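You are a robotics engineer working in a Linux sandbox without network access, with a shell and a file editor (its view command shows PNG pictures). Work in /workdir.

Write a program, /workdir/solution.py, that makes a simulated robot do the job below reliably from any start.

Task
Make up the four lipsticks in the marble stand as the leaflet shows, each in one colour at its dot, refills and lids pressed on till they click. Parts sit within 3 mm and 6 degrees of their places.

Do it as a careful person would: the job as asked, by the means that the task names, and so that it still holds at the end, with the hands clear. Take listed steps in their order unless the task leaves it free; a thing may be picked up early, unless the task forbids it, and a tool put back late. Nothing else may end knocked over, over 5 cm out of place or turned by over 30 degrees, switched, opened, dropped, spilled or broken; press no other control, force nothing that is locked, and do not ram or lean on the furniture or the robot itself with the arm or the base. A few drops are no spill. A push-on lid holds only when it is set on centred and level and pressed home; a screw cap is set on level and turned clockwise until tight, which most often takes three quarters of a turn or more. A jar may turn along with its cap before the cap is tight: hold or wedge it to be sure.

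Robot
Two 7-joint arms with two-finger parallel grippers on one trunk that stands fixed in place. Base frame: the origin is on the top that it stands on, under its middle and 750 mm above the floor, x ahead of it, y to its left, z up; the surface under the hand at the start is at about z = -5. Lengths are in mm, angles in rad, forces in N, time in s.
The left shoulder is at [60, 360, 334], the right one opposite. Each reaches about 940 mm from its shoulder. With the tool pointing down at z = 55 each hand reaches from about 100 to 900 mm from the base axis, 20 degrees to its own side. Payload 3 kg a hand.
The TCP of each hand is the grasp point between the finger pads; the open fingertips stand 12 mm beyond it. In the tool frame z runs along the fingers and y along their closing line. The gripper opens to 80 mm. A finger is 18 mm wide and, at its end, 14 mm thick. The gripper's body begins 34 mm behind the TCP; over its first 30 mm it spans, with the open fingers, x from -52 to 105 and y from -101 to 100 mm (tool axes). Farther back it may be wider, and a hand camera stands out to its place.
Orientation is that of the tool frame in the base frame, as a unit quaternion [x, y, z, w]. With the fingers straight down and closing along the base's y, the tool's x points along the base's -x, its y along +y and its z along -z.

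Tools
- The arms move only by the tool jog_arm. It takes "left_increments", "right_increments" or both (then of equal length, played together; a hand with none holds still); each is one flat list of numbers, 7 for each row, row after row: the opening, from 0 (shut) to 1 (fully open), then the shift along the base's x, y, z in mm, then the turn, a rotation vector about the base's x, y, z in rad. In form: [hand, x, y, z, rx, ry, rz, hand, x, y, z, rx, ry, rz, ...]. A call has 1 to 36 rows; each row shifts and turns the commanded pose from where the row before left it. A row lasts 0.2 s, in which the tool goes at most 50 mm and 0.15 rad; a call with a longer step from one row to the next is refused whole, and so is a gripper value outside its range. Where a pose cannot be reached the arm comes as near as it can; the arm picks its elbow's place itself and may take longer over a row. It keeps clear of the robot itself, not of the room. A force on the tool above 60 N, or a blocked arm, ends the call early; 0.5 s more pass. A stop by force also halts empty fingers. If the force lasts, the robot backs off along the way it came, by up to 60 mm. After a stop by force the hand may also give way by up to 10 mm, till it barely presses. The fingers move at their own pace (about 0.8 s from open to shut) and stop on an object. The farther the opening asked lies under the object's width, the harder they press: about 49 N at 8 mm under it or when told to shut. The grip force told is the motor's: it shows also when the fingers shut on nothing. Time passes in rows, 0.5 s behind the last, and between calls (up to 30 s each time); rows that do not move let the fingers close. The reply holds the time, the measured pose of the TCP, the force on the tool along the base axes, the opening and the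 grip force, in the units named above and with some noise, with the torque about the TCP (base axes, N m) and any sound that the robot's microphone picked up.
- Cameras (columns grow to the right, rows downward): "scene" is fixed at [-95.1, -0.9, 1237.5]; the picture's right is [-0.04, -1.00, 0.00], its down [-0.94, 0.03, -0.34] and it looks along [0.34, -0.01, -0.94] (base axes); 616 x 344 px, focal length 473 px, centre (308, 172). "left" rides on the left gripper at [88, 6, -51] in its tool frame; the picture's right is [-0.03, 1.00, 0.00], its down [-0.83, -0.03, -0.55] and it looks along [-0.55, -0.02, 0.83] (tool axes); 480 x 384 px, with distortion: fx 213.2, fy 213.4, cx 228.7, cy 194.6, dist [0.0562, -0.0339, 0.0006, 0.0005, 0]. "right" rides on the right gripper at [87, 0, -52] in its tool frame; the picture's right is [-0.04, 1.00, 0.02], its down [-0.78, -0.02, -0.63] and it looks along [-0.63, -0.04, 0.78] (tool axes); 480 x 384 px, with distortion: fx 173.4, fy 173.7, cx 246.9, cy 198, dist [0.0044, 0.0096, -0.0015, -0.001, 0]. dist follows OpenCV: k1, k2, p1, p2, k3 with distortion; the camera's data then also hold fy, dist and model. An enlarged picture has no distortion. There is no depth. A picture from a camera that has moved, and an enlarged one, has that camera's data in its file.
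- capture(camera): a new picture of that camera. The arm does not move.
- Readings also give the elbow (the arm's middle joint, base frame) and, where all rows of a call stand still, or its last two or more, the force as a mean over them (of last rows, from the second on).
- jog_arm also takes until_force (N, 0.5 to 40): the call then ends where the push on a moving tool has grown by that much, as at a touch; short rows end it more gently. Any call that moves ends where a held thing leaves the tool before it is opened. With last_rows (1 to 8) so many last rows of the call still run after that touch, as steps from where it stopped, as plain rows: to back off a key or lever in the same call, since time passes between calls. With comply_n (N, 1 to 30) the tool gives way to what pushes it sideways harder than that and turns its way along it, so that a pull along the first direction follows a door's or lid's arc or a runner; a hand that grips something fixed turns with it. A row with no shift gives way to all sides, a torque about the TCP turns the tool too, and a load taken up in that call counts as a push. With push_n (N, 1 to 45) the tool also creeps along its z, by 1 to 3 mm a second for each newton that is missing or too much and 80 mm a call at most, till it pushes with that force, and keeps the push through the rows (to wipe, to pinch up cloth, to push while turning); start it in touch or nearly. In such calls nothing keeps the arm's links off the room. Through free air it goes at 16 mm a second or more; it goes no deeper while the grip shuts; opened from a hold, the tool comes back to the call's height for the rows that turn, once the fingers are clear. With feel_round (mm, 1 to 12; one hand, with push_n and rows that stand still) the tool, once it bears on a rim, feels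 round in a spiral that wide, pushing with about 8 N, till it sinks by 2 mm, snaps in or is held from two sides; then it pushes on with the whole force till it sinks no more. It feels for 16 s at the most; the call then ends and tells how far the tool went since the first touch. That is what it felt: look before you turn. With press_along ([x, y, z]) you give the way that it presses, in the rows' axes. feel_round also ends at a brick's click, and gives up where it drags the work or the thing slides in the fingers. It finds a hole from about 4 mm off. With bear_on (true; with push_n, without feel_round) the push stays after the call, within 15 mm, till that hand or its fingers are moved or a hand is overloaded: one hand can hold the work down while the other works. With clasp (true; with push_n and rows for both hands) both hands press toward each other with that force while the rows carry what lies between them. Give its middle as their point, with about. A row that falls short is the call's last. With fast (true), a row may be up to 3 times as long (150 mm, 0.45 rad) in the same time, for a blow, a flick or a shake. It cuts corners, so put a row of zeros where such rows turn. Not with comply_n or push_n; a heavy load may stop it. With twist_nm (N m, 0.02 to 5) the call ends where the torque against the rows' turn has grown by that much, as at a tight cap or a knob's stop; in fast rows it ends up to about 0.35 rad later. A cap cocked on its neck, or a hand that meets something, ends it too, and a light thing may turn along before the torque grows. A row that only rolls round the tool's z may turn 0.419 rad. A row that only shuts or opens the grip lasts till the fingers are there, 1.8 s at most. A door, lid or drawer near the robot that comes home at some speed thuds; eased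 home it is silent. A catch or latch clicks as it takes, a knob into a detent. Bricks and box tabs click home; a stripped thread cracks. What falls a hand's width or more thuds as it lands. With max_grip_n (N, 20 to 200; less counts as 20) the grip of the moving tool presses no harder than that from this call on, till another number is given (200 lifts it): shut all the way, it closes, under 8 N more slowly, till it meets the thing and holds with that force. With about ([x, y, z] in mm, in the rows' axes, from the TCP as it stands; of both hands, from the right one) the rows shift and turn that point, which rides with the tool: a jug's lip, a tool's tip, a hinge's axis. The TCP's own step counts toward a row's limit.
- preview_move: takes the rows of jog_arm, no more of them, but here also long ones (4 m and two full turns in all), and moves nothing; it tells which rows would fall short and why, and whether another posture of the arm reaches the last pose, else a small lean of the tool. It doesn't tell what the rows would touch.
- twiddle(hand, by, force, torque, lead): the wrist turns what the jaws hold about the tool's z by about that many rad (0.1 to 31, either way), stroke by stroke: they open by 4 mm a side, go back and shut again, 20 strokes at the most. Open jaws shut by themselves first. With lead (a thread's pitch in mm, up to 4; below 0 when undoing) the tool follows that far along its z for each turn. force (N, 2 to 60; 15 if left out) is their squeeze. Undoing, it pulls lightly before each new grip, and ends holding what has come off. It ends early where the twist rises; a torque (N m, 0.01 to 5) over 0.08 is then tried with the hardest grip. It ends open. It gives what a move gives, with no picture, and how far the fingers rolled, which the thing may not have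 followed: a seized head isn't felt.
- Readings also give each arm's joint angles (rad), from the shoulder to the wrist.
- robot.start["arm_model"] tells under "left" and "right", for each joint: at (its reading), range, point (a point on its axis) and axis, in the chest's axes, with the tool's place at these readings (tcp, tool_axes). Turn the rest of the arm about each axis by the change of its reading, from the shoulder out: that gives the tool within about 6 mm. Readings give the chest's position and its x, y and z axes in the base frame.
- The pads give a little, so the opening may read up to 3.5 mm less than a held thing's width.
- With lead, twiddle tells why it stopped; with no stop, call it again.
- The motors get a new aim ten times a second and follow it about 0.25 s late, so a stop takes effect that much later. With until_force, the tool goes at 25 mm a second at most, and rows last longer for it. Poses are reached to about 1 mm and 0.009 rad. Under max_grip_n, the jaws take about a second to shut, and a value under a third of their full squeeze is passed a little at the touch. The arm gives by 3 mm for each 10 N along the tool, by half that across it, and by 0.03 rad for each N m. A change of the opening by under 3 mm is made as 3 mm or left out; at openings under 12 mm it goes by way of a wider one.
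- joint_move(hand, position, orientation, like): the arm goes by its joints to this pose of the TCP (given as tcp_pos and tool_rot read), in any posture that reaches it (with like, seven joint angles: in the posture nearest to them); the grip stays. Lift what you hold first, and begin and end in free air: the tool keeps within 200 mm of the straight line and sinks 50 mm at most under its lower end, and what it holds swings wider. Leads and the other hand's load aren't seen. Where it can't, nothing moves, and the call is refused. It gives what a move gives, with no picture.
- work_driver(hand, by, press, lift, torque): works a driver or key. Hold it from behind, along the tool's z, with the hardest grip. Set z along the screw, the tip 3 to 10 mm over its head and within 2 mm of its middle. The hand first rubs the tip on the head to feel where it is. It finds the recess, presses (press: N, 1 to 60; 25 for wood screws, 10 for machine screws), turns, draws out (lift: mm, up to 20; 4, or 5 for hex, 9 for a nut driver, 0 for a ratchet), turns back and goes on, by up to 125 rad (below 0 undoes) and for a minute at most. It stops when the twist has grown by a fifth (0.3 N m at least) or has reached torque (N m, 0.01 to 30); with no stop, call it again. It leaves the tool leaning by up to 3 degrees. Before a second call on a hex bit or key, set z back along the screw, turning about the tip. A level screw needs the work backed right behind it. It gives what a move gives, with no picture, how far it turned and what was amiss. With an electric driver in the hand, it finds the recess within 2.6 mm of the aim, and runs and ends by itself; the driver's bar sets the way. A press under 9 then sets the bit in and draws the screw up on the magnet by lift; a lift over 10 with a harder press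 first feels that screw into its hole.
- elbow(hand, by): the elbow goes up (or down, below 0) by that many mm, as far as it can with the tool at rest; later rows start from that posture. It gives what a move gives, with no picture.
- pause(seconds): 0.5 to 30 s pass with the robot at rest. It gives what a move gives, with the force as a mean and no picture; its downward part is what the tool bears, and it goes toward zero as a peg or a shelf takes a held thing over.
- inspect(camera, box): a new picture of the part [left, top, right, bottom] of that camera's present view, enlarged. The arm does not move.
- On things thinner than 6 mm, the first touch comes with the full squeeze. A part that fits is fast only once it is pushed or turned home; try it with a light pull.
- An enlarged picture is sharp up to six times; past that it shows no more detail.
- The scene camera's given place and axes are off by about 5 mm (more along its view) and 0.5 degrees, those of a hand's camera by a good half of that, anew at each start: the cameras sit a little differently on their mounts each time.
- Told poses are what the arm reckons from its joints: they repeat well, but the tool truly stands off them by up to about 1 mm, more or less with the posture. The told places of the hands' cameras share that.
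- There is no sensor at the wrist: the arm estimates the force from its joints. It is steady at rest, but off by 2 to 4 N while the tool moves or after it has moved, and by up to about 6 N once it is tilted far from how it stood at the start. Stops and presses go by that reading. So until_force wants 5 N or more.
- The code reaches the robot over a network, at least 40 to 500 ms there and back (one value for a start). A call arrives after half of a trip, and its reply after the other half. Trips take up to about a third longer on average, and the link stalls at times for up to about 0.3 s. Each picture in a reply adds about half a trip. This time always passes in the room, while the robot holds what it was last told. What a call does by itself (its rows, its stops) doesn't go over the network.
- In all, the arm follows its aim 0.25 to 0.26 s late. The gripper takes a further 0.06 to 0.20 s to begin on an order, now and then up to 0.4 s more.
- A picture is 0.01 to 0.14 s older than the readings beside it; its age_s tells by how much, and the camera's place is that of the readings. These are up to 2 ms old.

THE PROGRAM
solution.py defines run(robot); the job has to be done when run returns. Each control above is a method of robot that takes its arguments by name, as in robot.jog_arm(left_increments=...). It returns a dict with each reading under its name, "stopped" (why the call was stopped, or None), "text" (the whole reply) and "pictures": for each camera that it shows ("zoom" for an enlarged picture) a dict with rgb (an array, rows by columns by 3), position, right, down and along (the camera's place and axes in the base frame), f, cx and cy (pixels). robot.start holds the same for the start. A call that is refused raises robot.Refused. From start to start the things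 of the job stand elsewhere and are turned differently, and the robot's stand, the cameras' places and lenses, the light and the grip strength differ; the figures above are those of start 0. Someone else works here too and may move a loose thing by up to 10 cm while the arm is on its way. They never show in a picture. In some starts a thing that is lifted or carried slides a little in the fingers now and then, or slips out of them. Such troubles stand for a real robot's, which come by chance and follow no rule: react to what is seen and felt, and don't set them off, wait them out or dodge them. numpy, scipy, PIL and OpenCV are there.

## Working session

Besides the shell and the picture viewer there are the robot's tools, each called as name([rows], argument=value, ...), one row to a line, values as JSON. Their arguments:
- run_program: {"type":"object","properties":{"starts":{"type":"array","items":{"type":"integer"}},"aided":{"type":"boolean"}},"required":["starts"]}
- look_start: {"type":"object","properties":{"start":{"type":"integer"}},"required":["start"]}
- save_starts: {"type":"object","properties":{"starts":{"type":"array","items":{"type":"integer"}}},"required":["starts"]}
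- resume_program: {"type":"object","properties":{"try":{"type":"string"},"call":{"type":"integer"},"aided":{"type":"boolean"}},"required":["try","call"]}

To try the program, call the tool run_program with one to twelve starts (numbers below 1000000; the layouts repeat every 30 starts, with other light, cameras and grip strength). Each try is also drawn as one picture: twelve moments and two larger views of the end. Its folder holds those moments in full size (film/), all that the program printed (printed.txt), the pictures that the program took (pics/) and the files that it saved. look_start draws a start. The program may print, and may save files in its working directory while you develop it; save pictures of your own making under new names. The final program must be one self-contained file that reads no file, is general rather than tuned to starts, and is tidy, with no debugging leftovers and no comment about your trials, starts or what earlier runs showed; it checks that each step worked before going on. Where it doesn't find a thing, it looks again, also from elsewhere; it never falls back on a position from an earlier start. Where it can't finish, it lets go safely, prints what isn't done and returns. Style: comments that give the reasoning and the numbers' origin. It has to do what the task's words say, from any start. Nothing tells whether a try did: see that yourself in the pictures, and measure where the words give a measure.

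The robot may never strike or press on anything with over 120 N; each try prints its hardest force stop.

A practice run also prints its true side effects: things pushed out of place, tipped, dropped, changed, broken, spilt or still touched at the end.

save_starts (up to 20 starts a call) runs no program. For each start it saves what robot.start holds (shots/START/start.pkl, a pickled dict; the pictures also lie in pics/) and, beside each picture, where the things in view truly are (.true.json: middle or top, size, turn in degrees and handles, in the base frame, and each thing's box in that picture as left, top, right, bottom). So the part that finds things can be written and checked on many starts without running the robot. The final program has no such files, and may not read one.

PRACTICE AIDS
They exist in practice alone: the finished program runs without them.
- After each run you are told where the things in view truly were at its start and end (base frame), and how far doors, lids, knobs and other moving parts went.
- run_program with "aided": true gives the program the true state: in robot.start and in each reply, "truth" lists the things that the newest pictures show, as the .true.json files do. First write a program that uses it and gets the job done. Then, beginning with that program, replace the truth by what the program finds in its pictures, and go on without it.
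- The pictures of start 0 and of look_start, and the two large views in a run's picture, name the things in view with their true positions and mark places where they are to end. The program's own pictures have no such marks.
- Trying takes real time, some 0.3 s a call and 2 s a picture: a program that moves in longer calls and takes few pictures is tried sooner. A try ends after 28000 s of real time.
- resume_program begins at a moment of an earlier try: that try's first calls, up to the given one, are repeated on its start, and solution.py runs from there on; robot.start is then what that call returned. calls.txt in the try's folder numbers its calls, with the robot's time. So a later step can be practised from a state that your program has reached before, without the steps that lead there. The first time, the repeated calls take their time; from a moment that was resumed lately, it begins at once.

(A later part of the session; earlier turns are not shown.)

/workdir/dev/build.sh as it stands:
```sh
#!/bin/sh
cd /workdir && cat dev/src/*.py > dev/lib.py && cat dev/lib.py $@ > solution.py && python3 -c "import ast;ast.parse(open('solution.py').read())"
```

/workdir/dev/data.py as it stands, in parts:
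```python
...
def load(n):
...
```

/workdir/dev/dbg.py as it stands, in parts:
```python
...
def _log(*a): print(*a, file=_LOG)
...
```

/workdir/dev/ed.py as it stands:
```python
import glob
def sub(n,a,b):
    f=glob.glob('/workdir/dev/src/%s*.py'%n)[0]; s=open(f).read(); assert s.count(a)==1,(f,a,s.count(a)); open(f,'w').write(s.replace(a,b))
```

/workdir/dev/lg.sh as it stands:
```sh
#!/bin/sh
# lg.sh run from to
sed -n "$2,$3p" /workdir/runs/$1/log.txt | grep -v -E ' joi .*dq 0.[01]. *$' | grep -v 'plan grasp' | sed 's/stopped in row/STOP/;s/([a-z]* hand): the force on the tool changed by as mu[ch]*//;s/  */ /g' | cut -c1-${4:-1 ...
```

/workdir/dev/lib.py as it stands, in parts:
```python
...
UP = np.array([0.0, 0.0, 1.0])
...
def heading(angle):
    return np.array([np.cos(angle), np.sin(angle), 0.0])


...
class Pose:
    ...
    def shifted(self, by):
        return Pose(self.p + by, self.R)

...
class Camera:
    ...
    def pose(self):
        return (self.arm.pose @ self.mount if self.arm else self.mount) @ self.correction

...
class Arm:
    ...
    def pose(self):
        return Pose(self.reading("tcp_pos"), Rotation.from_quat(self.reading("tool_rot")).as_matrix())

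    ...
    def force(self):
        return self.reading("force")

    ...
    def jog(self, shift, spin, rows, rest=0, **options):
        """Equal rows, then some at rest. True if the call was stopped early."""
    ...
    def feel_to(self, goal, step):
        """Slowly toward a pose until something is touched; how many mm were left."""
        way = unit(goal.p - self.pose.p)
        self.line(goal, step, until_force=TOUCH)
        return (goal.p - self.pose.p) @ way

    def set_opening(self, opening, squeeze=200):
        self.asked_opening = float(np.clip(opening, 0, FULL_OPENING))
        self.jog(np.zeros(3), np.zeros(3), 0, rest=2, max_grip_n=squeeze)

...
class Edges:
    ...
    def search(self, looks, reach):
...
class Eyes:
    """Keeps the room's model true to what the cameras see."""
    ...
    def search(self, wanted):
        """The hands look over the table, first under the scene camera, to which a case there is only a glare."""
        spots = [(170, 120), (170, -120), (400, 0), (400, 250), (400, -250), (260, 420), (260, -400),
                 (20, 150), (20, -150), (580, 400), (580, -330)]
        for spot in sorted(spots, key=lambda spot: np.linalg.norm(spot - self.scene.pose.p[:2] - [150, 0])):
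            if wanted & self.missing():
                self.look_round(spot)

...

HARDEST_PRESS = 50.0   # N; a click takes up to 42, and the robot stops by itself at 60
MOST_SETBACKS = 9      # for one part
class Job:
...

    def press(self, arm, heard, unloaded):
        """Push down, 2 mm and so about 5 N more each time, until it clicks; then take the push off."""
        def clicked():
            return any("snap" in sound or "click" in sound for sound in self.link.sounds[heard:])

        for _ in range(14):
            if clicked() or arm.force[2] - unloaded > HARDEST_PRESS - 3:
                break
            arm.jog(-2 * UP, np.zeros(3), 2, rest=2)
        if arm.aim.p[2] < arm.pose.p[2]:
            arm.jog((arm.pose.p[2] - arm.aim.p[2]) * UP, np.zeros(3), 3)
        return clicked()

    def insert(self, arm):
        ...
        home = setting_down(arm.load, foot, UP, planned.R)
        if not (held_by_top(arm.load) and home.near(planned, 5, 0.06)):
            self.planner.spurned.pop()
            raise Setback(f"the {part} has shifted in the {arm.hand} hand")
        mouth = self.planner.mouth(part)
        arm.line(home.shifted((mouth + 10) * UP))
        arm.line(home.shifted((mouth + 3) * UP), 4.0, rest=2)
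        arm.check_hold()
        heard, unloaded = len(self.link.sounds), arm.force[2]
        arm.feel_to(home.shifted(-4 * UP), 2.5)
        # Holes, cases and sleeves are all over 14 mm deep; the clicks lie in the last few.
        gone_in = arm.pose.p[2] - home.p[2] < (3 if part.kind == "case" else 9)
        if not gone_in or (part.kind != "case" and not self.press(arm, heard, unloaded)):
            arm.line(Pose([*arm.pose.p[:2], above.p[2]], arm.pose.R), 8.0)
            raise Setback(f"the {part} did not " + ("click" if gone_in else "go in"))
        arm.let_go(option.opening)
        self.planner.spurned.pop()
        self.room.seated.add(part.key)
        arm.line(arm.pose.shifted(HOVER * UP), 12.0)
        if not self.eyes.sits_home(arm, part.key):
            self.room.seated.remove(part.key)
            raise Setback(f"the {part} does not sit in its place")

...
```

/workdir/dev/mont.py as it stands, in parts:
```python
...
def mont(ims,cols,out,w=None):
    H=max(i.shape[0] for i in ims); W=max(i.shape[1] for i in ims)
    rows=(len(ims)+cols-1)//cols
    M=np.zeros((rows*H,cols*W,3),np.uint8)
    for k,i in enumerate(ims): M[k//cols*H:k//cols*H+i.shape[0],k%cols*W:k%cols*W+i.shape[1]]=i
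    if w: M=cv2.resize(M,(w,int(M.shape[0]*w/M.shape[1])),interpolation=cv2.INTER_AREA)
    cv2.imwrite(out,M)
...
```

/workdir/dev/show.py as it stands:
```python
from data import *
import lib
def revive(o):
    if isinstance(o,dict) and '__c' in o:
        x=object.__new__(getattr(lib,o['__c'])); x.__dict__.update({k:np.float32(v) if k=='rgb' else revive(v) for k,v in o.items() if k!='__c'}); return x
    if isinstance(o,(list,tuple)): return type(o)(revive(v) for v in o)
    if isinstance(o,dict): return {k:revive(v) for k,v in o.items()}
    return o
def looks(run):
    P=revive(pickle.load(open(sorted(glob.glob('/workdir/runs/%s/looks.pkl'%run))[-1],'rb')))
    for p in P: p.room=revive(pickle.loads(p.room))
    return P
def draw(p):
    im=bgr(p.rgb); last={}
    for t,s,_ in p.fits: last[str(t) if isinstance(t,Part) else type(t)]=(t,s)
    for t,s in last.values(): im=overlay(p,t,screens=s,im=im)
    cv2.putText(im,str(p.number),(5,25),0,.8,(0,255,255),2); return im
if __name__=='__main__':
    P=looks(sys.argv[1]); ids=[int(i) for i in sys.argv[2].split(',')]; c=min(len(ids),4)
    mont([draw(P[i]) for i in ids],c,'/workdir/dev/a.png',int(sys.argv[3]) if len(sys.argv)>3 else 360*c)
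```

```bash
cd /workdir/dev && ./lg.sh 026_start20 360 402 170; echo ....; ./lg.sh 026_start27 690 716 170; echo ....; ./lg.sh 023_start10 452 480
```

```text
 fit pic52 pink refill sup 0.57 d [ 2.5 -0.2 -0.5] rot [-0.1 19.5 -0. ]
 fit pic52 pink refill sup 0.53 d [-2.3 -0.2 1. ] rot [ -0.1 -23.7 0. ]
 fit pic52 pink refill sup 0.22 d [ 5. -0.1 -0.4] rot [ 0.2 15.7 0.1]
 fit pic52 pink refill sup 0.23 d [-0.1 -1.5 1.4] rot [ 0.1 5.7 -0. ]
 fit pic52 pink refill sup 0.14 d [ 3.7 -0.9 3.6] rot [ 0.1 16.7 0.1]
 fit pic52 pink refill sup 0.24 d [-0.2 -1.5 1.5] rot [ 0.1 -2.8 -0.1]
 fit pic52 pink refill sup 0.12 d [-1.3 -0.5 -2.2] rot [-0. 0.6 -0.1]
 fit pic52 pink refill sup 0.29 d [ 1.2 -1.6 2.9] rot [ 0. -4. -0.]
 fit pic52 pink refill sup 0.12 d [-0.8 0.1 -2.5] rot [0. 3.3 0.1]
 fit pic52 pink refill sup 0.27 d [ 1. -1.6 3.5] rot [ 0. -13.7 -0.1]
 fit pic52 pink refill sup 0.04 d [-2. -0.5 -4.9] rot [ 0. -5.5 0.1]
 fit pic52 pink refill sup 0.23 d [-3.4 -2.4 -1.5] rot [ 0.1 -0.2 -0.5]
 fit pic52 Stand sup 0.80 d [-0.2 0.2 0.3] rot [ 0. -0. 0.]
 fit pic52 pink case sup 0.64 d [-0.6 1.6 -0. ] rot [0. 0. 0.]
 #237 367s jog r [218.1 -70.4 87.9] F [ 0. -0.6 0.2] o 17.8 
 #238 369s jog r [217.6 -70.9 80.9] F [ 0.2 -1. 0.5] o 17.8 
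 #239 370s jog r [218.6 -71. 75.8] F [-0.1 -1.1 1.5] o 17.8 STOP 4 
 #240 372s jog r [218.8 -71.3 129.5] F [ 1.8 2.2 -0.8] o 17.8 
RECOVER the pink refill did not go in
INSERT right
 see_seat right
 fit pic53 pink refill sup 0.75 d [-0. 0. -0.1] rot [-0. 0. 0.]
 fit pic53 pink refill sup 0.74 d [ 0.8 0. -0.1] rot [ 0. -2.1 0. ]
 fit pic53 pink refill sup 0.77 d [-4.1 -0.1 -1.6] rot [-0.1 -3.6 -0. ]
 fit pic53 pink refill sup 0.50 d [-3.2 -0.1 -4.1] rot [-0.1 -5.2 -0. ]
 fit pic53 pink refill sup 0.62 d [ 0.9 0.2 -3.5] rot [0.1 0.3 0. ]
 fit pic53 pink refill sup 0.72 d [5.9 0.1 0.6] rot [ 0. 0.9 -0. ]
 fit pic53 pink refill sup 0.72 d [ 3.7 -0. 5.1] rot [-0. 1.5 0. ]
 fit pic53 pink refill sup 0.72 d [-1.5 -0.1 4.2] rot [-0.2 -0.9 -0. ]
 fit pic53 pink refill sup 0.73 d [ 1.8 0. -0.2] rot [-0. 9.1 -0. ]
 fit pic53 pink refill sup 0.75 d [-0.1 0. -0. ] rot [ 0. -13.1 -0. ]
 fit pic53 pink refill sup 0.76 d [ 2.8 0. -0.2] rot [-0. 20.2 -0. ]
 fit pic53 pink refill sup 0.70 d [-1.8 0. 0.3] rot [ 0. -22.2 -0. ]
 fit pic53 pink refill sup 0.22 d [ 4.2 -0.2 0.8] rot [ 0.2 13.8 0.1]
 fit pic53 pink refill sup 0.74 d [-2.2 0. 0.3] rot [ 0. -33. -0.]
 fit pic53 pink refill sup 0.15 d [ 4.7 -0.1 2.8] rot [ 0.1 17.5 0.1]
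 fit pic53 pink refill sup 0.22 d [ 1. 0.4 -0.8] rot [ 0. -8.6 -0. ]
 fit pic53 pink refill sup 0.08 d [-0.5 -0.1 -1.4] rot [-0. 1.7 -0. ]
 fit pic53 pink refill sup 0.20 d [2.6 0.5 1.1] rot [ 0. -7.1 -0.1]
 fit pic53 pink refill sup 0.17 d [-1.1 -0.1 -2.9] rot [0.1 1.4 0.2]
 fit pic53 pink refill sup 0.30 d [-3.1 0.6 -3.7] rot [-0.1 4.7 0.2]
 fit pic53 pink refill sup 0.11 d [-1.7 -0.2 -5.2] rot [ 0. -4.2 0.1]
....
 fit pic56 purple lid sup 0.96 d [-0.3 0.1 -0.7] rot [ 0. -0.2 -0.1]
 #400 882s jog l [405.3 116.5 175.1] F [-0.5 1. -0.9] o 35.9 
 #401 884s jog l [387.6 83.1 156.8] F [-0.3 0.9 0.2] o 35.9 
 #402 886s jog l [387.6 83. 156.9] F [0. 0.8 0.4] o 22.1 
 #403 887s jog l [387.6 83. 156.9] F [0. 0.6 0.5] o 22.1 
 #404 888s jog r [373.2 57.2 143.1] F [0.2 2.7 0.1] o 30.9 
 #405 889s jog r [365.4 42.3 178.8] F [2.2 1.5 0.6] o 30.9 
INSERT left
 see_seat left
 fit pic57 purple lid sup 0.97 d [ 0.1 0.1 -0.3] rot [-0. 0.3 0. ]
 fit pic57 Stand sup 0.38 d [-0.2 0.2 -0. ] rot [ 0. -0. 0.]
RECOVER the stand is not where it was
 survey
 note_parts 
 red lid [ 344 -281 10] [-0.5 0.9 0. ]
INSERT left
 see_seat left
....
 fit pic45 purple refill sup 0.13 d [-0.1 0.3 -0.9] rot [-0. 4.1 -0. ]
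 fit pic45 purple refill sup 0.86 d [-4.5 -0.1 2.5] rot [ 0.1 -44.5 -0. ]
 fit pic45 purple refill sup 0.05 d [ 0.2 -0.2 -0.5] rot [-0. 4.6 -0. ]
 fit pic45 purple refill sup 0.36 d [ 3.5 -0. -0.7] rot [ 0.1 -13.1 -0.1]
 fit pic45 purple refill sup 0.13 d [-0.8 -0. -1.8] rot [-0. 2.1 -0. ]
 fit pic45 purple refill sup 0.40 d [-1.8 -0.4 -4.8] rot [ 0.1 -0.9 -0.3]
 fit pic45 purple refill sup 0.08 d [-1.5 0.3 -2.8] rot [0. 2.4 0. ]
 fit pic45 purple refill sup 0.31 d [-0.4 -0.3 -5.2] rot [ 0. -10.2 -0.1]
 fit pic45 Stand sup 0.87 d [ 0.4 -0.3 -0.3] rot [ 0. -0. 0.]
 fit pic45 purple case sup 0.72 d [-0.4 -0.1 0. ] rot [0. 0. 0.]
 #271 406s jog r [297.8 -7.4 80. ] F [-0.5 2.1 0.9] o 15.9 
 #272 408s jog r [297.6 -7.5 73.7] F [ 0.1 -0.3 -1. ] o 15.9 
 #273 410s jog r [298.2 -6.9 55.3] F [1.1 1.7 1.5] o 15.9 STOP 9 
PRESS right 
 #274 412s jog r [298. -7.1 55.2] F [0.8 2.7 5.6] o 15.9 
 #275 413s jog r [298.2 -6.7 55.1] F [-1.5 1.3 10.9] o 15.9 
 #276 414s jog r [298. -6.6 55. ] F [ 0.2 -0.9 16.4] o 15.9 
 #277 416s jog r [298.3 -6.6 54.8] F [-3.4 -1.7 22.1] o 15.9 
 #278 417s jog r [298.2 -6.6 54.8] F [-2.1 -3.9 27.3] o 15.9 
 #279 418s jog r [298.2 -6.1 54.9] F [-2.6 -4.8 30. ] o 15.9 
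 #280 420s jog r [298.3 -6.1 54.9] F [-3.7 -6.2 35.5] o 15.9 
 #281 421s jog r [298.3 -6. 54.8] F [-4.7 -7.9 41. ] o 15.9 
 #282 423s jog r [298.4 -6. 54.7] F [-5.7 -9.3 46.2] o 16.0 
 #283 424s jog r [297.7 -6.6 55.1] F [0.4 1.6 4.6] o 16.0 
 #284 426s jog r [297.3 -6.4 119.6] F [-0.1 1.1 -2.2] o 16.0 
RECOVER the purple refill did not click
INSERT right
 see_seat right
```

```bash
cd /workdir/dev && ./lg.sh 026_start20 318 352 130 | grep -v 'sup 0.[0-4]'; echo; ./lg.sh 026_start20 403 422 130;  echo ...; ./lg.sh 023_start10 436 440; ./lg.sh 023_start10 480 530 | grep -v 'sup 0.[0-6]' | cut -c1-90 | tail -22; cat > t25.py <<'EOF'
from show import *
A=looks('026_start20'); B=looks('026_start27'); C=looks('023_start10')
mont([draw(A[52]),draw(A[53]),draw(B[57]),draw(B[58]),draw(C[45]),draw(C[46])],3,'a.png',1650)
EOF
python3 t25.py
```

```text
 fit pic51 pink refill sup 0.85 d [-4.5 1. -6.3] rot [-0. 0.4 -0.1]
 fit pic51 pink refill sup 0.85 d [ 1.9 0.6 -6.4] rot [0. 0.3 0. ]
 fit pic51 pink refill sup 0.85 d [ 4.9 0.3 -0.6] rot [0. 0.2 0.1]
 fit pic51 pink refill sup 0.86 d [1.6 0.4 5.5] rot [0. 0.3 0.1]
 fit pic51 pink refill sup 0.67 d [-3.3 0.5 5.5] rot [ 0. 0. -0.]
 fit pic51 pink refill sup 0.85 d [-1.2 0.6 4.5] rot [-0. 11.7 0.1]
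 fit pic51 pink refill sup 0.84 d [-2.5 0.8 -5. ] rot [ -0. -11. -0.1]
 #225 349s jog r [460.7 28.1 170.2] F [-2.9 -0.7 -0.1] o 31.8 
 #226 351s jog r [461. 65.3 152.2] F [-2.7 -0.2 -1.4] o 31.8 
 #227 352s jog r [461.5 65.5 152. ] F [-2.6 -0.1 -1.2] o 17.8 
 #228 353s jog r [461.5 65.5 152. ] F [-2.8 -0.3 -1.2] o 17.8 
 #229 355s jog l [460.3 93.4 143. ] F [-1.4 -2.3 -1.1] o 27.1 
 #230 356s jog l [459.9 110.5 178.7] F [-1.2 -2.1 0.4] o 27.1 
INSERT right
 see_seat right
 fit pic52 pink refill sup 0.54 d [-0.2 -0.2 -0.4] rot [ 0. -0. -0.]
 fit pic52 pink refill sup 0.54 d [ 0.1 -0.2 0. ] rot [-0. -1.7 -0. ]
 fit pic52 pink refill sup 0.52 d [-4. -0.3 -2.1] rot [ 0.1 -3.6 0. ]

 fit pic53 pink refill sup 0.26 d [-1.7 0.7 -2.3] rot [-0. 1.9 0.1]
 fit pic53 Stand sup 0.83 d [ 0.2 -0.1 0.3] rot [ 0. -0. -0.]
 fit pic53 pink case sup 0.74 d [-0.2 0.4 0. ] rot [0. 0. 0.]
 #243 377s jog r [217.7 -71.7 88.1] F [ 1.5 -0.1 -0.3] o 17.8 
 #244 378s jog r [217.6 -72. 81.5] F [ 1. -0.9 -0.2] o 17.8 
 #245 381s jog r [219.2 -71.6 62.6] F [ 0.8 -0.6 2.1] o 17.8 STOP 10 
PRESS right 
 #246 382s jog r [219. -71.3 62.4] F [ 1.4 -0.2 8.3] o 17.8 
 #247 384s jog r [219.3 -71.1 62.1] F [-0.2 -1.4 18.1] o 17.8 
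 #248 385s jog r [218.9 -71. 61.1] F [-0.2 -2.8 21.4] o 17.8 heard: snap
 #249 386s jog r [218.7 -71.5 61.3] F [ 0.9 -0.1 5.1] o 17.8 
 #250 388s jog r [218.7 -71.5 61.3] F [ 0.9 -0.1 -0.3] o 27.8 
 #251 390s jog r [218. -71.6 120.7] F [ 0.7 0.8 -0.9] o 27.8 
 sits_home right ('refill', 2)
 fit pic54 Stand sup 0.92 d [0.5 1.2 0.3] rot [ 0. -0. -0.]
 fit pic54 pink refill sup 0.64 d [-0. 0.1 -0.8] rot [ 0. -0. 0.]
PICK ('refill', 3)
...
 see_seat right
 fit pic45 purple refill sup 0.81 d [-0.1 -0.1 0.1] rot [ 0. -0.1 0. ]
 fit pic45 purple refill sup 0.81 d [-0.6 -0.1 0.4] rot [0.1 0.1 0. ]
 fit pic45 purple refill sup 0.84 d [-4.8 0. -1. ] rot [ 0.1 -3.2 0. ]
 #300 448s jog r [297.5 -6.2 52.9] F [-2.3 2.6 -0.6] o 27.0 
 #301 450s jog r [297.4 -5.8 112.8] F [ 0.5 2.2 -0.5] o 27.0 
 sits_home right ('refill', 3)
 fit pic47 Stand sup 0.98 d [0.4 0.1 0. ] rot [-0. 0. 0.]
 fit pic47 purple refill sup 0.81 d [-0.3 0.2 -0.7] rot [0. 0. 0.]
PICK ('lid', 2)
 #303 452s jog l [400.6 323.6 619.6] F [ 0.6 -0.5 0.2] o 36.5 
 look_closely left ('lid', 2)
 note_parts 
 pink lid [203 -60 6] [0.2 1. 0. ]
 fit pic48 pink lid sup 0.97 d [-0. -0. 0.1] rot [-0.1 0. -0. ]
 #310 464s jog l [201.6 -75.5 50.3] F [1.9 1.5 0.9] o 36.5 
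 #311 466s jog l [201.2 -75.8 7.8] F [ 0.8 -0.7 -0.1] o 36.5 
 #312 468s jog l [201.2 -75.8 7.9] F [ 0.9 -0.7 0.1] o 21.1 
 #313 469s jog l [201.2 -75.8 7.9] F [ 0.7 -0.6 0.2] o 21.1 
 #314 470s jog l [201.1 -75.1 27.5] F [ 2.1 -0.8 -1.9] o 21.1 
 #315 471s jog l [201.4 -75.3 83.3] F [ 0.7 -0.8 -1.4] o 21.1 
HAND_OVER left
 plan handover left -> ok 0.5s
 #316 473s jog r [ 399.9 -323.7 620.1] F [1.3 1.7 0.2] o 36.0 
 #317 475s joi l [234.1 -87.8 95.4] F [ 0. 1.4 -1. ] o 0.0 dq 1.85 stopped (left hand): th
 #318 477s jog l [233.7 -88. 95.5] F [ 0.8 0.3 -1.3] o 40.0 
```

View /workdir/dev/a.png

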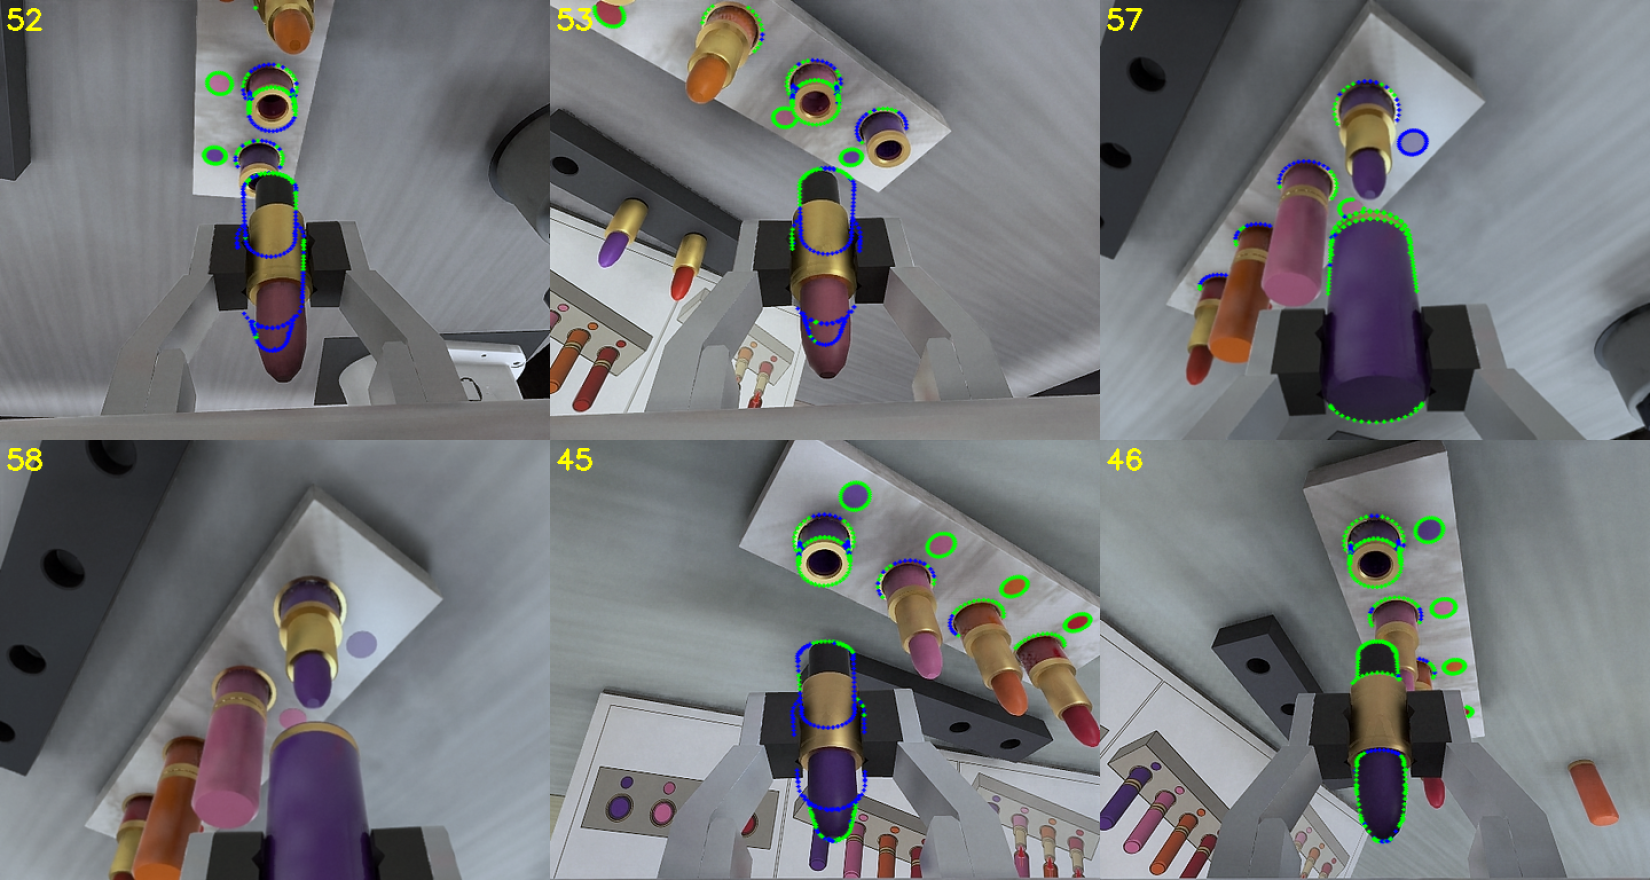

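```bash
cd /workdir/dev && cat > t26.py <<'EOF'
import glob,re,numpy as np
for f in sorted(glob.glob('/workdir/runs/02[36]*/log.txt')+glob.glob('/workdir/runs/01[4-7]*/log.txt')):
    L=open(f).read().splitlines(); out=[]
    for i,l in enumerate(L):
        if l.startswith('PRESS'):
            F=[];ok=False
            for m in L[i-1:i+18]:
                g=re.search(r'F \[([^\]]*)\]',m)
                if g: F.append(float(g[1].split()[2]))
                if 'snap' in m: ok=True;break
                if m.startswith('RECOVER'): break
            out.append('%d%s'%(max(F),'' if ok else '!'))
    print(f.split('/')[-2],*out)
EOF
python3 t26.py; ./lg.sh 023_start10 480 530 | grep -v 'sup 0.[0-6]' | cut -c1-90 | head -24
```

```text
014_start0 -1 0 0 1 0 7 -1 1
015_start1 33 36 39 18 0 10 13 10
015_start2 9 24 7 10 17 12 22 20
015_start3 22 18 16 17 14 17 29 16
015_start5 25 25 25 24 42 20
016_start18 30 31 29 0 0 7
016_start22 1 17 0 13 17 17 19 16
016_start5 21 25 24 31 23 33 25 43
016_start9 20 12 10 21 35 26 46 37
017_start14 46 41 44 45 2 10 6 1
017_start18 29 29 26 0 5 0
017_start22 2 18 0 21 16 20
017_start4 0 0 1 1 27 16 19 17
017_start7 11 0 0 3 19 13 9 13
017_start8 0 5 -1 3 14 21 14 14
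023_start10 45 44 41 46! 42 0 -1 0
023_start18 23 26 31 1 0 7
023_start22 1 18 0 -1 17 16 18 16
023_start27 33 18 0 2
023_start6 40 38 42 30 0 0 1 1
023_start9 19 9 0 16 20 37 45 35
026_start18 25 28 31 31 0 0 0 0
026_start20 33 21 34 34 21 21 25 32
026_start24 3 3 2 0 4 1 0 3
026_start26 25 17 22 24 1 0 10 2
026_start27 20 21 29 19 0 1 0 2
 see_seat right
 fit pic46 purple refill sup 0.92 d [-0. 0.3 0.3] rot [ 0. -0.1 0. ]
 fit pic46 Stand sup 0.93 d [-0.4 0.3 0.1] rot [ 0. -0. -0.]
 fit pic46 purple case sup 0.84 d [-0.4 -0. 0. ] rot [0. 0. 0.]
 #287 429s jog r [297.2 -6.8 81.2] F [-0.4 0.4 -0.8] o 16.0 
 #288 431s jog r [297. -6.8 73.5] F [-0.9 0. 0.2] o 16.0 
 #289 433s jog r [297.5 -6.4 55.4] F [-0.2 0.6 0.1] o 16.0 STOP 9 
PRESS right 
 #290 435s jog r [297.3 -6.3 55.3] F [0. 1. 5.3] o 15.9 
 #291 436s jog r [297.7 -6.4 55.1] F [-1. 1.1 10.1] o 15.9 
 #292 437s jog r [297.6 -6.3 55. ] F [-0.4 -0.6 15.2] o 15.9 
 #293 439s jog r [297.6 -6.3 54.9] F [-1.3 -2.2 20.8] o 15.9 
 #294 440s jog r [297.8 -5.7 54.7] F [-2.4 -3.8 26.4] o 16.0 
 #295 442s jog r [297.9 -5.7 54.7] F [-3.5 -5.4 32. ] o 16.0 
 #296 443s jog r [297.9 -5.7 54.6] F [-3.9 -6. 34.8] o 16.0 
 #297 444s jog r [298. -5.6 54.6] F [-4.9 -7.6 40.3] o 16.0 
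 #298 446s jog r [298.4 -5.8 53.6] F [-4.5 -7.8 42.4] o 16.0 heard: snap
 #299 447s jog r [297.6 -6.4 54.1] F [0.7 3. 1.7] o 16.0 
 #300 448s jog r [297.5 -6.2 52.9] F [-2.3 2.6 -0.6] o 27.0 
 #301 450s jog r [297.4 -5.8 112.8] F [ 0.5 2.2 -0.5] o 27.0 
 sits_home right ('refill', 3)
 fit pic47 Stand sup 0.98 d [0.4 0.1 0. ] rot [-0. 0. 0.]
 fit pic47 purple refill sup 0.81 d [-0.3 0.2 -0.7] rot [0. 0. 0.]
PICK ('lid', 2)
```

```bash
cd /workdir/dev && python3 - <<'EOF'
from ed import sub
sub('90','''HARDEST_PRESS = 50.0   # N; a click takes up to 42, and the robot stops by itself at 60''','''HARDEST_PRESS = 55.0   # N; a click takes up to 42, the reading is off by up to 6, and the robot stops at 60''')
sub('90','''        """Push down, 2 mm and so about 5 N more each time, until it clicks; then take the push off."""''','''        """Push down in steps, each mm of which adds about 3 N, until it clicks; then take the push off."""''')
sub('90','''        for _ in range(14):
            if clicked() or arm.force[2] - unloaded > HARDEST_PRESS - 3:
                break
            arm.jog(-2 * UP, np.zeros(3), 2, rest=2)
''','''        for _ in range(18):
            spare = HARDEST_PRESS - arm.force[2]
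            if clicked() or spare < 3:
                break
            arm.jog(-UP * (2 if spare > 10 else 1), np.zeros(3), 2, rest=2)
''')
sub('90','def press(self, arm, heard, unloaded):','def press(self, arm, heard):')
sub('90','''        heard, unloaded = len(self.link.sounds), arm.force[2]
        arm.feel_to(home.shifted(-4 * UP), 2.5)
        # Holes, cases and sleeves are all over 14 mm deep; the clicks lie in the last few.
        gone_in = arm.pose.p[2] - home.p[2] < (3 if part.kind == "case" else 9)
        if not gone_in or (part.kind != "case" and not self.press(arm, heard, unloaded)):
''','''        # Holes, cases and sleeves are all over 14 mm deep; the clicks lie in the last few.
        heard, deep_enough = len(self.link.sounds), home.p[2] + (3 if part.kind == "case" else 7)
        arm.feel_to(home.shifted(-4 * UP), 2.5)
        if deep_enough < arm.pose.p[2] < home.p[2] + mouth + 2:
            arm.feel_for_hole()
        gone_in = arm.pose.p[2] < deep_enough
        if not gone_in or (part.kind != "case" and not self.press(arm, heard)):
''')
sub('30','''    def set_opening(self''','''    def feel_for_hole(self):
        """What is held stands on a rim: let it circle under a light push until it sinks in."""
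        self.jog(np.zeros(3), np.zeros(3), 0, rest=5, push_n=12, feel_round=4, press_along=[0, 0, -1])
        self.aim = self.pose

    def set_opening(self''')
EOF
cat > e9.py <<'EOF'

_seat = Eyes.see_seat; _rng = np.random.default_rng(1)
def _s(self, arm):
    off = _rng.uniform(2.2, 3.6) * heading(_rng.uniform(0, 6.3)) * (_J['job'].setbacks[arm.load.key] == 0)
    f = _seat(self, arm); _log('OFFSET', off, 'foot', f); return f + off
Eyes.see_seat = _s
_fh = Arm.feel_for_hole
def _f(self):
    _fh(self); _log('TEXT', ' | '.join(l for l in self.link.readings['text'].splitlines() if not l.startswith(('left_', 'right_', 'chest', 'clock'))))
    self.jog(np.zeros(3), np.zeros(3), 0, rest=2)
Arm.feel_for_hole = _f
EOF
./build.sh dev/dbg.py dev/e9.py
```

```text
(no output)
```

run_program(starts=[0], aided=true)

```text
start 0: the program ran to its end; ended at 822 s after 405 calls; force stops 0; side effects: none; picture: runs/027_start0/film.png
truly, at the start (base frame, mm): lipstick stand middle [320.0, -38.0, 6.0], turned -69.0 degrees; lipstick case middle [354.0, 224.0, 12.0], turned -46.0 degrees; lipstick case middle [416.0, 150.0, 12.0], turned 28.0 degrees; lipstick case middle [310.0, 134.0, 12.0], turned 16.0 degrees; lipstick case middle [352.0, -266.0, 12.0], turned 116.0 degrees; lipstick refill middle [423.0, -17.0, 28.0], turned -28.0 degrees; lipstick lid middle [496.0, 242.0, 6.0], turned 39.0 degrees; lipstick refill middle [471.0, -130.0, 3.0], turned -4.0 degrees; lipstick lid middle [428.0, -193.0, 6.0], turned -85.0 degrees; lipstick refill middle [423.0, 207.0, 3.0], turned 86.0 degrees; lipstick lid middle [247.0, -169.0, 6.0], turned 52.0 degrees; lipstick refill middle [423.0, 31.0, 28.0], turned -125.0 degrees; lipstick lid middle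 [286.0, -307.0, 6.0], turned 98.0 degrees; leaflet middle [620.0, -41.0, 119.0], turned -90.0 degrees; refill rack middle [423.0, 7.0, 5.0], turned -90.0 degrees
truly, at the end (base frame, mm): lipstick stand middle [318.0, -38.0, 6.0], turned -69.0 degrees; lipstick case middle [300.0, 31.0, 20.0], turned -111.0 degrees; lipstick case middle [317.0, -13.0, 20.0], turned 117.0 degrees; lipstick case middle [334.0, -57.0, 20.0], turned -43.0 degrees; lipstick case middle [352.0, -101.0, 20.0], turned 179.0 degrees; lipstick refill middle [300.0, 31.0, 48.0], turned -179.0 degrees; lipstick lid middle [300.0, 31.0, 59.0], turned -165.0 degrees; lipstick refill middle [317.0, -13.0, 48.0], turned -71.0 degrees; lipstick lid middle [317.0, -13.0, 59.0], turned 150.0 degrees; lipstick refill middle [334.0, -57.0, 48.0], turned -164.0 degrees; lipstick lid middle [334.0, -57.0, 59.0], turned 165.0 degrees; lipstick refill middle [352.0, -101.0, 48.0], turned -93.0 degrees; lipstick lid middle [352.0, -101.0, 59.0], turned -165.0 degrees
Setback: the red lid did not go in.
All four lipsticks are made up.
```

```bash
cd /workdir/dev && grep -E -A7 'OFFSET' ../runs/027*/log.txt | grep -v -E 'fit|plan' | sed 's/  */ /g' | cut -c1-250 | head -90
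```

```text
OFFSET [ 2.8 -0.8 0. ] foot [335.8 -57.8 3.3]
 #55 107s jog r [338.2 -58.6 59.3] F [1.8 0.7 0.2] o 20.5 
 #56 109s jog r [338.2 -58.8 52.6] F [1.9 0.7 0.8] o 20.5 
 #57 110s jog r [338.2 -58.8 49.5] F [0.5 0.7 2.6] o 20.5 stopped in row 4 (right hand): the force on the tool changed by as muc
 #58 115s jog r [336.3 -57.9 34.3] F [0.2 0.2 0.5] o 20.5 stopped in row 5 (right hand): it sank and bears again, or is held fro
TEXT right joints allow a turn about the tool's z of: [2.094, -5.411] | the right tool went since the first touch: [-2.1, 0.5, -15.1] | stopped in row 5 (right hand): it sank and bears again, or is held from two sides; the commanded pose is now the m
 #59 116s jog r [336.3 -57.9 34.3] F [ 0.3 0.4 -0.4] o 20.5 
 #60 118s jog r [336.3 -57.9 34.2] F [ 0.3 0.4 -0.4] o 31.5 
--
OFFSET [ 2.3 -0.7 0. ] foot [ 351.7 -101.7 3.1]
 #78 151s jog l [ 353.5 -101.6 59.8] F [0.6 2.5 0.9] o 20.0 
 #79 153s jog l [ 353.7 -101.7 52.9] F [-0.6 1.1 0.6] o 20.0 
 #80 154s jog l [ 353.3 -102.6 48.9] F [-0.9 0.7 1.5] o 20.0 stopped in row 4 (left hand): the force on the tool changed by as much
 #81 158s jog l [ 352.4 -101.8 34.5] F [-0.2 1. 1.3] o 20.0 stopped in row 5 (left hand): it sank and bears again, or is held from
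TEXT left joints allow a turn about the tool's z of: [5.411, -1.745] | the left tool went since the first touch: [-0.8, 0.7, -14.3] | stopped in row 5 (left hand): it sank and bears again, or is held from two sides; the commanded pose is now the meas
 #82 159s jog l [ 352.5 -101.8 34.5] F [0.2 0.7 0.4] o 20.0 
 #83 161s jog l [ 352.5 -101.8 34.5] F [0.1 0.8 0.1] o 32.2 
--
OFFSET [-2.3 1.2 0. ] foot [319.3 -13.6 3.2]
 #97 189s jog l [317.5 -13.5 59.6] F [-2.1 1.4 -0.6] o 20.0 
 #98 190s jog l [317.1 -13.3 52.6] F [ 0. 1.6 -1.6] o 20.0 
 #99 192s jog l [318.2 -13.9 47.5] F [-1. 1.8 -0.5] o 20.0 stopped in row 5 (left hand): the force on the tool changed by as much
 #100 211s jog l [317.6 -13.5 34.2] F [-0.9 -0.3 7.8] o 20.0 
TEXT left joints allow a turn about the tool's z of: [1.222, -6.109] | the left tool went since the first touch: [-0.2, 0.4, 0.0]
 #101 212s jog l [317.5 -13.4 34.2] F [-1.1 -0.2 8. ] o 20.0 
 #102 214s jog l [317.5 -13.6 34.1] F [-1.2 1. 1.1] o 32.0 
--
OFFSET [-2.8 1.8 0. ] foot [300.5 30.9 3.1]
 #120 249s jog r [297.3 33.2 58.7] F [0.6 1.1 0.3] o 20.0 
 #121 250s jog r [297.4 33.1 52.5] F [1. 1.2 0.4] o 20.0 
 #122 252s jog r [297.5 33.2 48.5] F [0.9 1.5 0.3] o 20.0 stopped in row 4 (right hand): the force on the tool changed by as muc
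 #123 258s jog r [299.4 30.1 33.4] F [ 0.2 -1.4 4.2] o 20.0 stopped in row 5 (right hand): it sank and bears again, or is held fro
TEXT right joints allow a turn about the tool's z of: [1.92, -5.411] | the right tool went since the first touch: [1.9, -3.7, -15.1] | stopped in row 5 (right hand): it sank and bears again, or is held from two sides; the commanded pose is now the me
 #124 260s jog r [299.4 30.2 33.4] F [ 1.2 0.1 -0.4] o 20.0 
 #125 261s jog r [299.4 30.2 33.4] F [ 1.2 0.1 -0.5] o 32.2 
--
OFFSET [2.9 0.5 0. ] foot [315.9 -13.2 21.8]
 #171 350s jog l [318.1 -12.7 80.5] F [-0.2 0.4 -1.1] o 15.4 
 #172 352s jog l [318.6 -12.6 74. ] F [ 0.7 1.9 -0.9] o 15.4 
 #173 353s jog l [319.2 -12.7 69.5] F [-0.9 1.2 2.4] o 15.4 stopped in row 4 (left hand): the force on the tool changed by as much
 #174 359s jog l [317.1 -12. 54.6] F [0.3 2.7 2.3] o 15.4 stopped in row 5 (left hand): it sank and bears again, or is held from heard: snap
TEXT left joints allow a turn about the tool's z of: [5.411, -1.92] | the left tool went since the first touch: [-1.9, 0.8, -14.8] | heard: snap | stopped in row 5 (left hand): it sank and bears again, or is held from two sides; the commanded pose is
 #175 360s jog l [317.2 -11.9 54.6] F [0.6 2.6 1.6] o 15.4 
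PRESS left 
--
OFFSET [-3.2 -0.8 0. ] foot [334.7 -54.5 22. ]
 #206 416s jog r [331.2 -54.8 79.1] F [ 0.7 -1.4 -1.7] o 15.4 
 #207 418s jog r [331.1 -54.8 71.9] F [ 0.6 -0.5 -0.3] o 15.4 
 #208 419s jog r [331.3 -54.2 68.5] F [0.4 0.1 0.2] o 15.4 stopped in row 4 (right hand): the force on the tool changed by as muc
 #209 427s jog r [334.8 -56.5 53.4] F [-0.4 -0.2 1.6] o 15.4 stopped in row 5 (right hand): it sank and bears again, or is held fro heard: snap
TEXT right joints allow a turn about the tool's z of: [3.84, -3.491] | the right tool went since the first touch: [3.3, -2.0, -14.9] | heard: snap | stopped in row 5 (right hand): it sank and bears again, or is held from two sides; the commanded pose
 #210 428s jog r [334.7 -56.6 53.4] F [-0.3 -0.2 0. ] o 15.4 
PRESS right 
--
OFFSET [ 0.7 -2.6 0. ] foot [299.7 30.6 21.9]
 #225 459s jog r [300.4 28.1 78.4] F [ 0.8 1.4 -0.1] o 15.4 
 #226 460s jog r [300.4 28.1 71.7] F [ 1.1 1. -0.2] o 15.4 
 #227 462s jog r [301.2 28.1 67.9] F [1.1 0.8 0.1] o 15.4 stopped in row 4 (right hand): the force on the tool changed by as muc
 #228 468s jog r [300.1 31.3 53. ] F [ 0. -0.2 0.9] o 15.4 stopped in row 5 (right hand): it sank and bears again, or is held fro heard: snap
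TEXT right joints allow a turn about the tool's z of: [2.793, -4.363] | the right tool went since the first touch: [-0.7, 2.8, -14.8] | heard: snap | stopped in row 5 (right hand): it sank and bears again, or is held from two sides; the commanded pos
 #229 469s jog r [300.2 31.3 53. ] F [0. 0. 0.] o 15.4 
PRESS right 
--
OFFSET [-2.5 0.7 0. ] foot [ 352.4 -100.4 22. ]
 #246 498s jog r [349.7 -99.4 78.6] F [ 1.5 -0.1 0.3] o 15.4 
 #247 500s jog r [349.3 -99.6 72. ] F [ 1.8 -0.3 0.6] o 15.4 
 #248 502s jog r [349.8 -98.8 68.2] F [ 0.6 -0.5 2.2] o 15.4 stopped in row 4 (right hand): the force on the tool changed by as muc
 #249 507s jog r [ 350.9 -100.6 53.1] F [2. 0.2 1.2] o 15.4 stopped in row 5 (right hand): it sank and bears again, or is held fro heard: snap
TEXT right joints allow a turn about the tool's z of: [3.491, -4.014] | the right tool went since the first touch: [1.1, -2.1, -14.8] | heard: snap | stopped in row 5 (right hand): it sank and bears again, or is held from two sides; the commanded pos
 #250 509s jog r [ 351. -100.6 53.1] F [1.7 0.2 0.4] o 15.4 
PRESS right 
--
OFFSET [-2. 1.4 0. ] foot [316.5 -12.4 36.8]
 #282 564s jog l [315.1 -11.8 124.4] F [0.7 0.4 0.1] o 21.4 
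 #283 566s jog l [315.3 -11.8 118. ] F [ 0.8 -1.1 -1.1] o 21.4 
 #284 571s jog l [315.6 -12.6 76.3] F [-0.7 -0.1 0.2] o 21.4 stopped in row 19 (left hand): the force on the tool changed by as muc heard: snap
PRESS left 
 #285 572s jog l [315.6 -11.7 76.5] F [-0.7 -0.5 0.5] o 31.5 
 #286 575s jog l [315.5 -11.5 136.8] F [ 0.1 1. -1.2] o 31.5 
 sits_home left ('lid', 1)
--
OFFSET [-0.2 2.5 0. ] foot [333.9 -57.1 37. ]
 #314 625s jog r [333.6 -55.1 123.9] F [0.8 0.5 0. ] o 21.6 
 #315 626s jog r [333.4 -54.7 117.5] F [ 1.4 1.3 -0.2] o 21.6 
 #316 630s jog r [334.7 -54.6 98. ] F [ 1.9 0.6 -0.2] o 21.6 stopped in row 11 (right hand): the force on the tool changed by as mu
 #317 638s jog r [335.3 -57.2 76.3] F [-0.1 -0.9 1.8] o 21.6 stopped in row 5 (right hand): it sank and bears again, or is held fro heard: snap
TEXT right joints allow a turn about the tool's z of: [4.887, -2.443] | the right tool went since the first touch: [0.7, -3.0, -21.3] | heard: snap | stopped in row 5 (right hand): it sank and bears again, or is held from two sides; the commanded pos
 #318 639s jog r [335.3 -57.3 76.3] F [ 0.6 -0.4 0.3] o 21.6 
PRESS right 
--
```

```bash
cd /workdir/dev && grep -E -A7 'OFFSET' ../runs/027*/log.txt | grep -v -E 'fit|plan' | sed 's/  */ /g' | cut -c1-350 | tail -n +91; ./lg.sh 026_start18 395 470 | cut -c1-120
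```

```text
OFFSET [-0.6 3.2 0. ] foot [ 350.7 -101.3 37. ]
 #352 700s jog r [350.1 -97.8 124.6] F [0.7 1. 0.6] o 21.4 
 #353 701s jog r [349.7 -98.2 117.4] F [-0.1 0.3 0.9] o 21.4 
 #354 704s jog r [349.9 -97.9 97. ] F [2.1 0.6 0.7] o 21.4 stopped in row 10 (right hand): the force on the tool changed by as mu
 #355 711s jog r [ 351.6 -100.8 75.4] F [0.2 2.3 0.4] o 21.4 stopped in row 5 (right hand): it sank and bears again, or is held fro heard: snap
TEXT right joints allow a turn about the tool's z of: [5.061, -2.269] | the right tool went since the first touch: [1.2, -3.3, -21.4] | heard: snap | stopped in row 5 (right hand): it sank and bears again, or is held from two sides; the commanded pose is now the measured one
 #356 713s jog r [ 351.5 -100.8 75.4] F [ 0.8 2.3 -0.2] o 21.4 
PRESS right 
--
OFFSET [ 2.9 -0.3 0. ] foot [299.8 30.5 37.1]
 #389 776s jog r [302.6 29.8 125.8] F [ 0.9 0. -1. ] o 20.7 
 #390 777s jog r [302.1 29.5 117.8] F [ 0.9 0.5 -0.4] o 20.7 
 #391 780s jog r [302. 30.3 98.3] F [-0.3 -0.5 -0.2] o 20.7 stopped in row 10 (right hand): the force on the tool changed by as mu
 #392 798s jog r [302. 31.6 97.8] F [-1.1 -1. 9. ] o 20.7 
TEXT right joints allow a turn about the tool's z of: [2.793, -4.363] | the right tool went since the first touch: [-0.6, 0.7, -0.3]
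 #393 799s jog r [301.8 31.4 97.7] F [-1.4 -1.2 8.8] o 20.7 
 #394 801s jog r [301.2 30.6 134.3] F [ 0.4 0.4 -0.3] o 20.7 
--
OFFSET [-0. -0. 0.] foot [300.3 30.9 37.1]
 #397 805s jog r [299.9 30.6 125.2] F [0.9 0.7 0.2] o 20.7 
 #398 807s jog r [299.7 30.6 118.7] F [ 1.2 0.6 -0.4] o 20.9 
 #399 812s jog r [300.4 30.6 76.7] F [-0.1 -0.1 0.8] o 20.7 stopped in row 19 (right hand): the force on the tool changed by as mu heard: snap
PRESS right 
 #400 813s jog r [300.4 30.6 76.7] F [0. 0.1 0.6] o 20.7 
 #401 814s jog r [300.4 30.6 76.7] F [0.4 0.4 0. ] o 31.7 
 #402 817s jog r [300. 30.4 136.9] F [ 0.7 -0.5 -1.4] o 31.7 
 #269 455s jog l [352.1 38.8 50.5] F [-3. 3.7 20.8] o 15.9 
 #270 457s jog l [352.5 38.4 50.5] F [-3.8 4.6 26.1] o 15.9 
 #271 458s jog l [352.8 38.1 50.4] F [-4.4 5.2 28.8] o 15.9 
 #272 460s jog l [352.7 37.7 49.2] F [-3.8 5.8 31.9] o 15.9 heard: snap
 #273 461s jog l [352.4 38. 50. ] F [ 0.2 -1. 3.3] o 15.9 
 #274 462s jog l [351.4 38.3 48.8] F [-0.5 -0.4 0.1] o 26.9 
 #275 464s jog l [351.1 38.6 108.4] F [ 1. -0.6 -0.8] o 26.9 
 sits_home left ('refill', 1)
 fit pic45 Stand sup 0.92 d [ 0.2 0.1 -0.1] rot [-0. -0. -0.]
 fit pic45 orange refill sup 0.74 d [-0.2 0. -0.5] rot [-0.1 0.1 0. ]
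PICK ('refill', 0)
MAKE_ROOM ('refill', 0)
NUDGE ('refill', 0)
 plan nudge red refill -> right cost 3.2 w 0.0 o 3.0 z [ 0.2 -0. -1. ] x [-1. 0.1 -0.2] 0.5s
 look_closely right ('refill', 0)
 fit pic46 Rack sup 0.26 d [-0.4 0. 0. ] rot [ 0. 0. -0.]
 fit pic46 Leaflet sup 1.00 d [0. 0.3 0. ] rot [ 0. 0. -0.1]
 note_parts 
 red refill [512 -29 0] [-0.4 -0.9 0. ]
 fit pic46 red refill sup 0.95 d [ 0. -0. 0.] rot [ 0.2 -0.1 -0.1]
 plan nudge red refill -> right cost 2.0 w 0.0 o 3.0 z [ 0.2 -0. -1. ] x [-1. 0.1 -0.2] 0.6s
 #282 480s jog r [505.5 18.9 66.2] F [ 0.3 -1.4 -0.1] o 2.8 
 #283 480s jog r [508.9 18.3 48.1] F [0.4 0.1 0.4] o 2.8 
 #284 483s jog r [516.5 17.7 6.7] F [-0.1 -1. 0.2] o 2.8 
 #285 491s jog r [ 503.4 -104.2 6.6] F [-0.4 -0.7 -1. ] o 2.8 
 #286 493s jog r [ 493.3 -102.3 65.6] F [-0.8 -0.1 -1.5] o 2.8 
PICK ('refill', 0)
 #287 496s jog r [ 493.5 -102.2 65.5] F [-0.9 0. -1.4] o 69.2 
 look_closely right ('refill', 0)
 fit pic47 Leaflet sup 1.00 d [0. 0.7 0. ] rot [0. 0. 0.]
 note_parts 
 red refill [ 480 -123 0] [-1. 0.2 0. ]
 fit pic47 red refill sup 0.91 d [-0. -0. -0.] rot [-0. -0. 0.2]
 #290 500s jog r [ 484. -148.3 65.8] F [ 0.6 0.1 -1. ] o 26.9 
 look_closely right ('refill', 0)
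 fit pic48 Rack sup 0.49 d [-0.2 -0.2 0. ] rot [ 0. 0. -0.]
 fit pic48 Leaflet sup 1.00 d [0. 0.1 0. ] rot [ 0. 0. -0.]
 note_parts 
 red refill [ 480 -123 0] [-1. 0.2 0. ]
 fit pic48 red refill sup 0.89 d [-0. -0.1 -0. ] rot [-0. -0.1 -0.2]
 #293 504s jog r [ 494.3 -125.1 47.8] F [ 0.2 -0.9 0.9] o 26.9 
 #294 506s jog r [ 503.7 -126.7 6. ] F [-0.6 -0.7 -0.9] o 26.9 
 #295 508s jog r [ 503.7 -126.7 6.2] F [-0.6 -1.1 -0.7] o 11.5 
 #296 509s jog r [ 503.7 -126.7 6.2] F [-0.5 -1.2 -0.5] o 11.5 
 #297 510s jog r [ 504. -126.8 26.2] F [ 0. -1.1 -1.6] o 11.5 
 #298 512s jog r [ 503.3 -127. 81.4] F [-1.6 0.1 -1.1] o 11.5 
HAND_OVER right
 plan handover right -> none 0.1s
PUT_DOWN right
 plan free_place right -> right cost 1.3 w 11.5 o 23.5 z [ 0.2 0. -1. ] x [-1. 0. -0.2] 0.4s
 #301 518s jog r [444. 200.6 26.6] F [ 0.9 -1.5 -1.6] o 11.5 
 #302 521s jog r [444.3 200.2 6.5] F [0.8 0.3 0.4] o 11.5 STOP 10 
 #303 522s jog r [444.3 200.2 6.4] F [0.8 0.4 0.1] o 23.7 
 #304 524s jog r [443.8 199.1 81.1] F [-0.2 -1.4 -0.1] o 23.7 
PICK ('refill', 0)
 #305 525s jog r [444. 199.4 81.3] F [-0.6 -0.6 0.3] o 26.7 
 look_closely right ('refill', 0)
 note_parts 
 red refill [420 200 0] [-1. 0. 0.]
 fit pic49 red refill sup 0.98 d [-0.1 -0. -0. ] rot [0. 0.2 0. ]
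```

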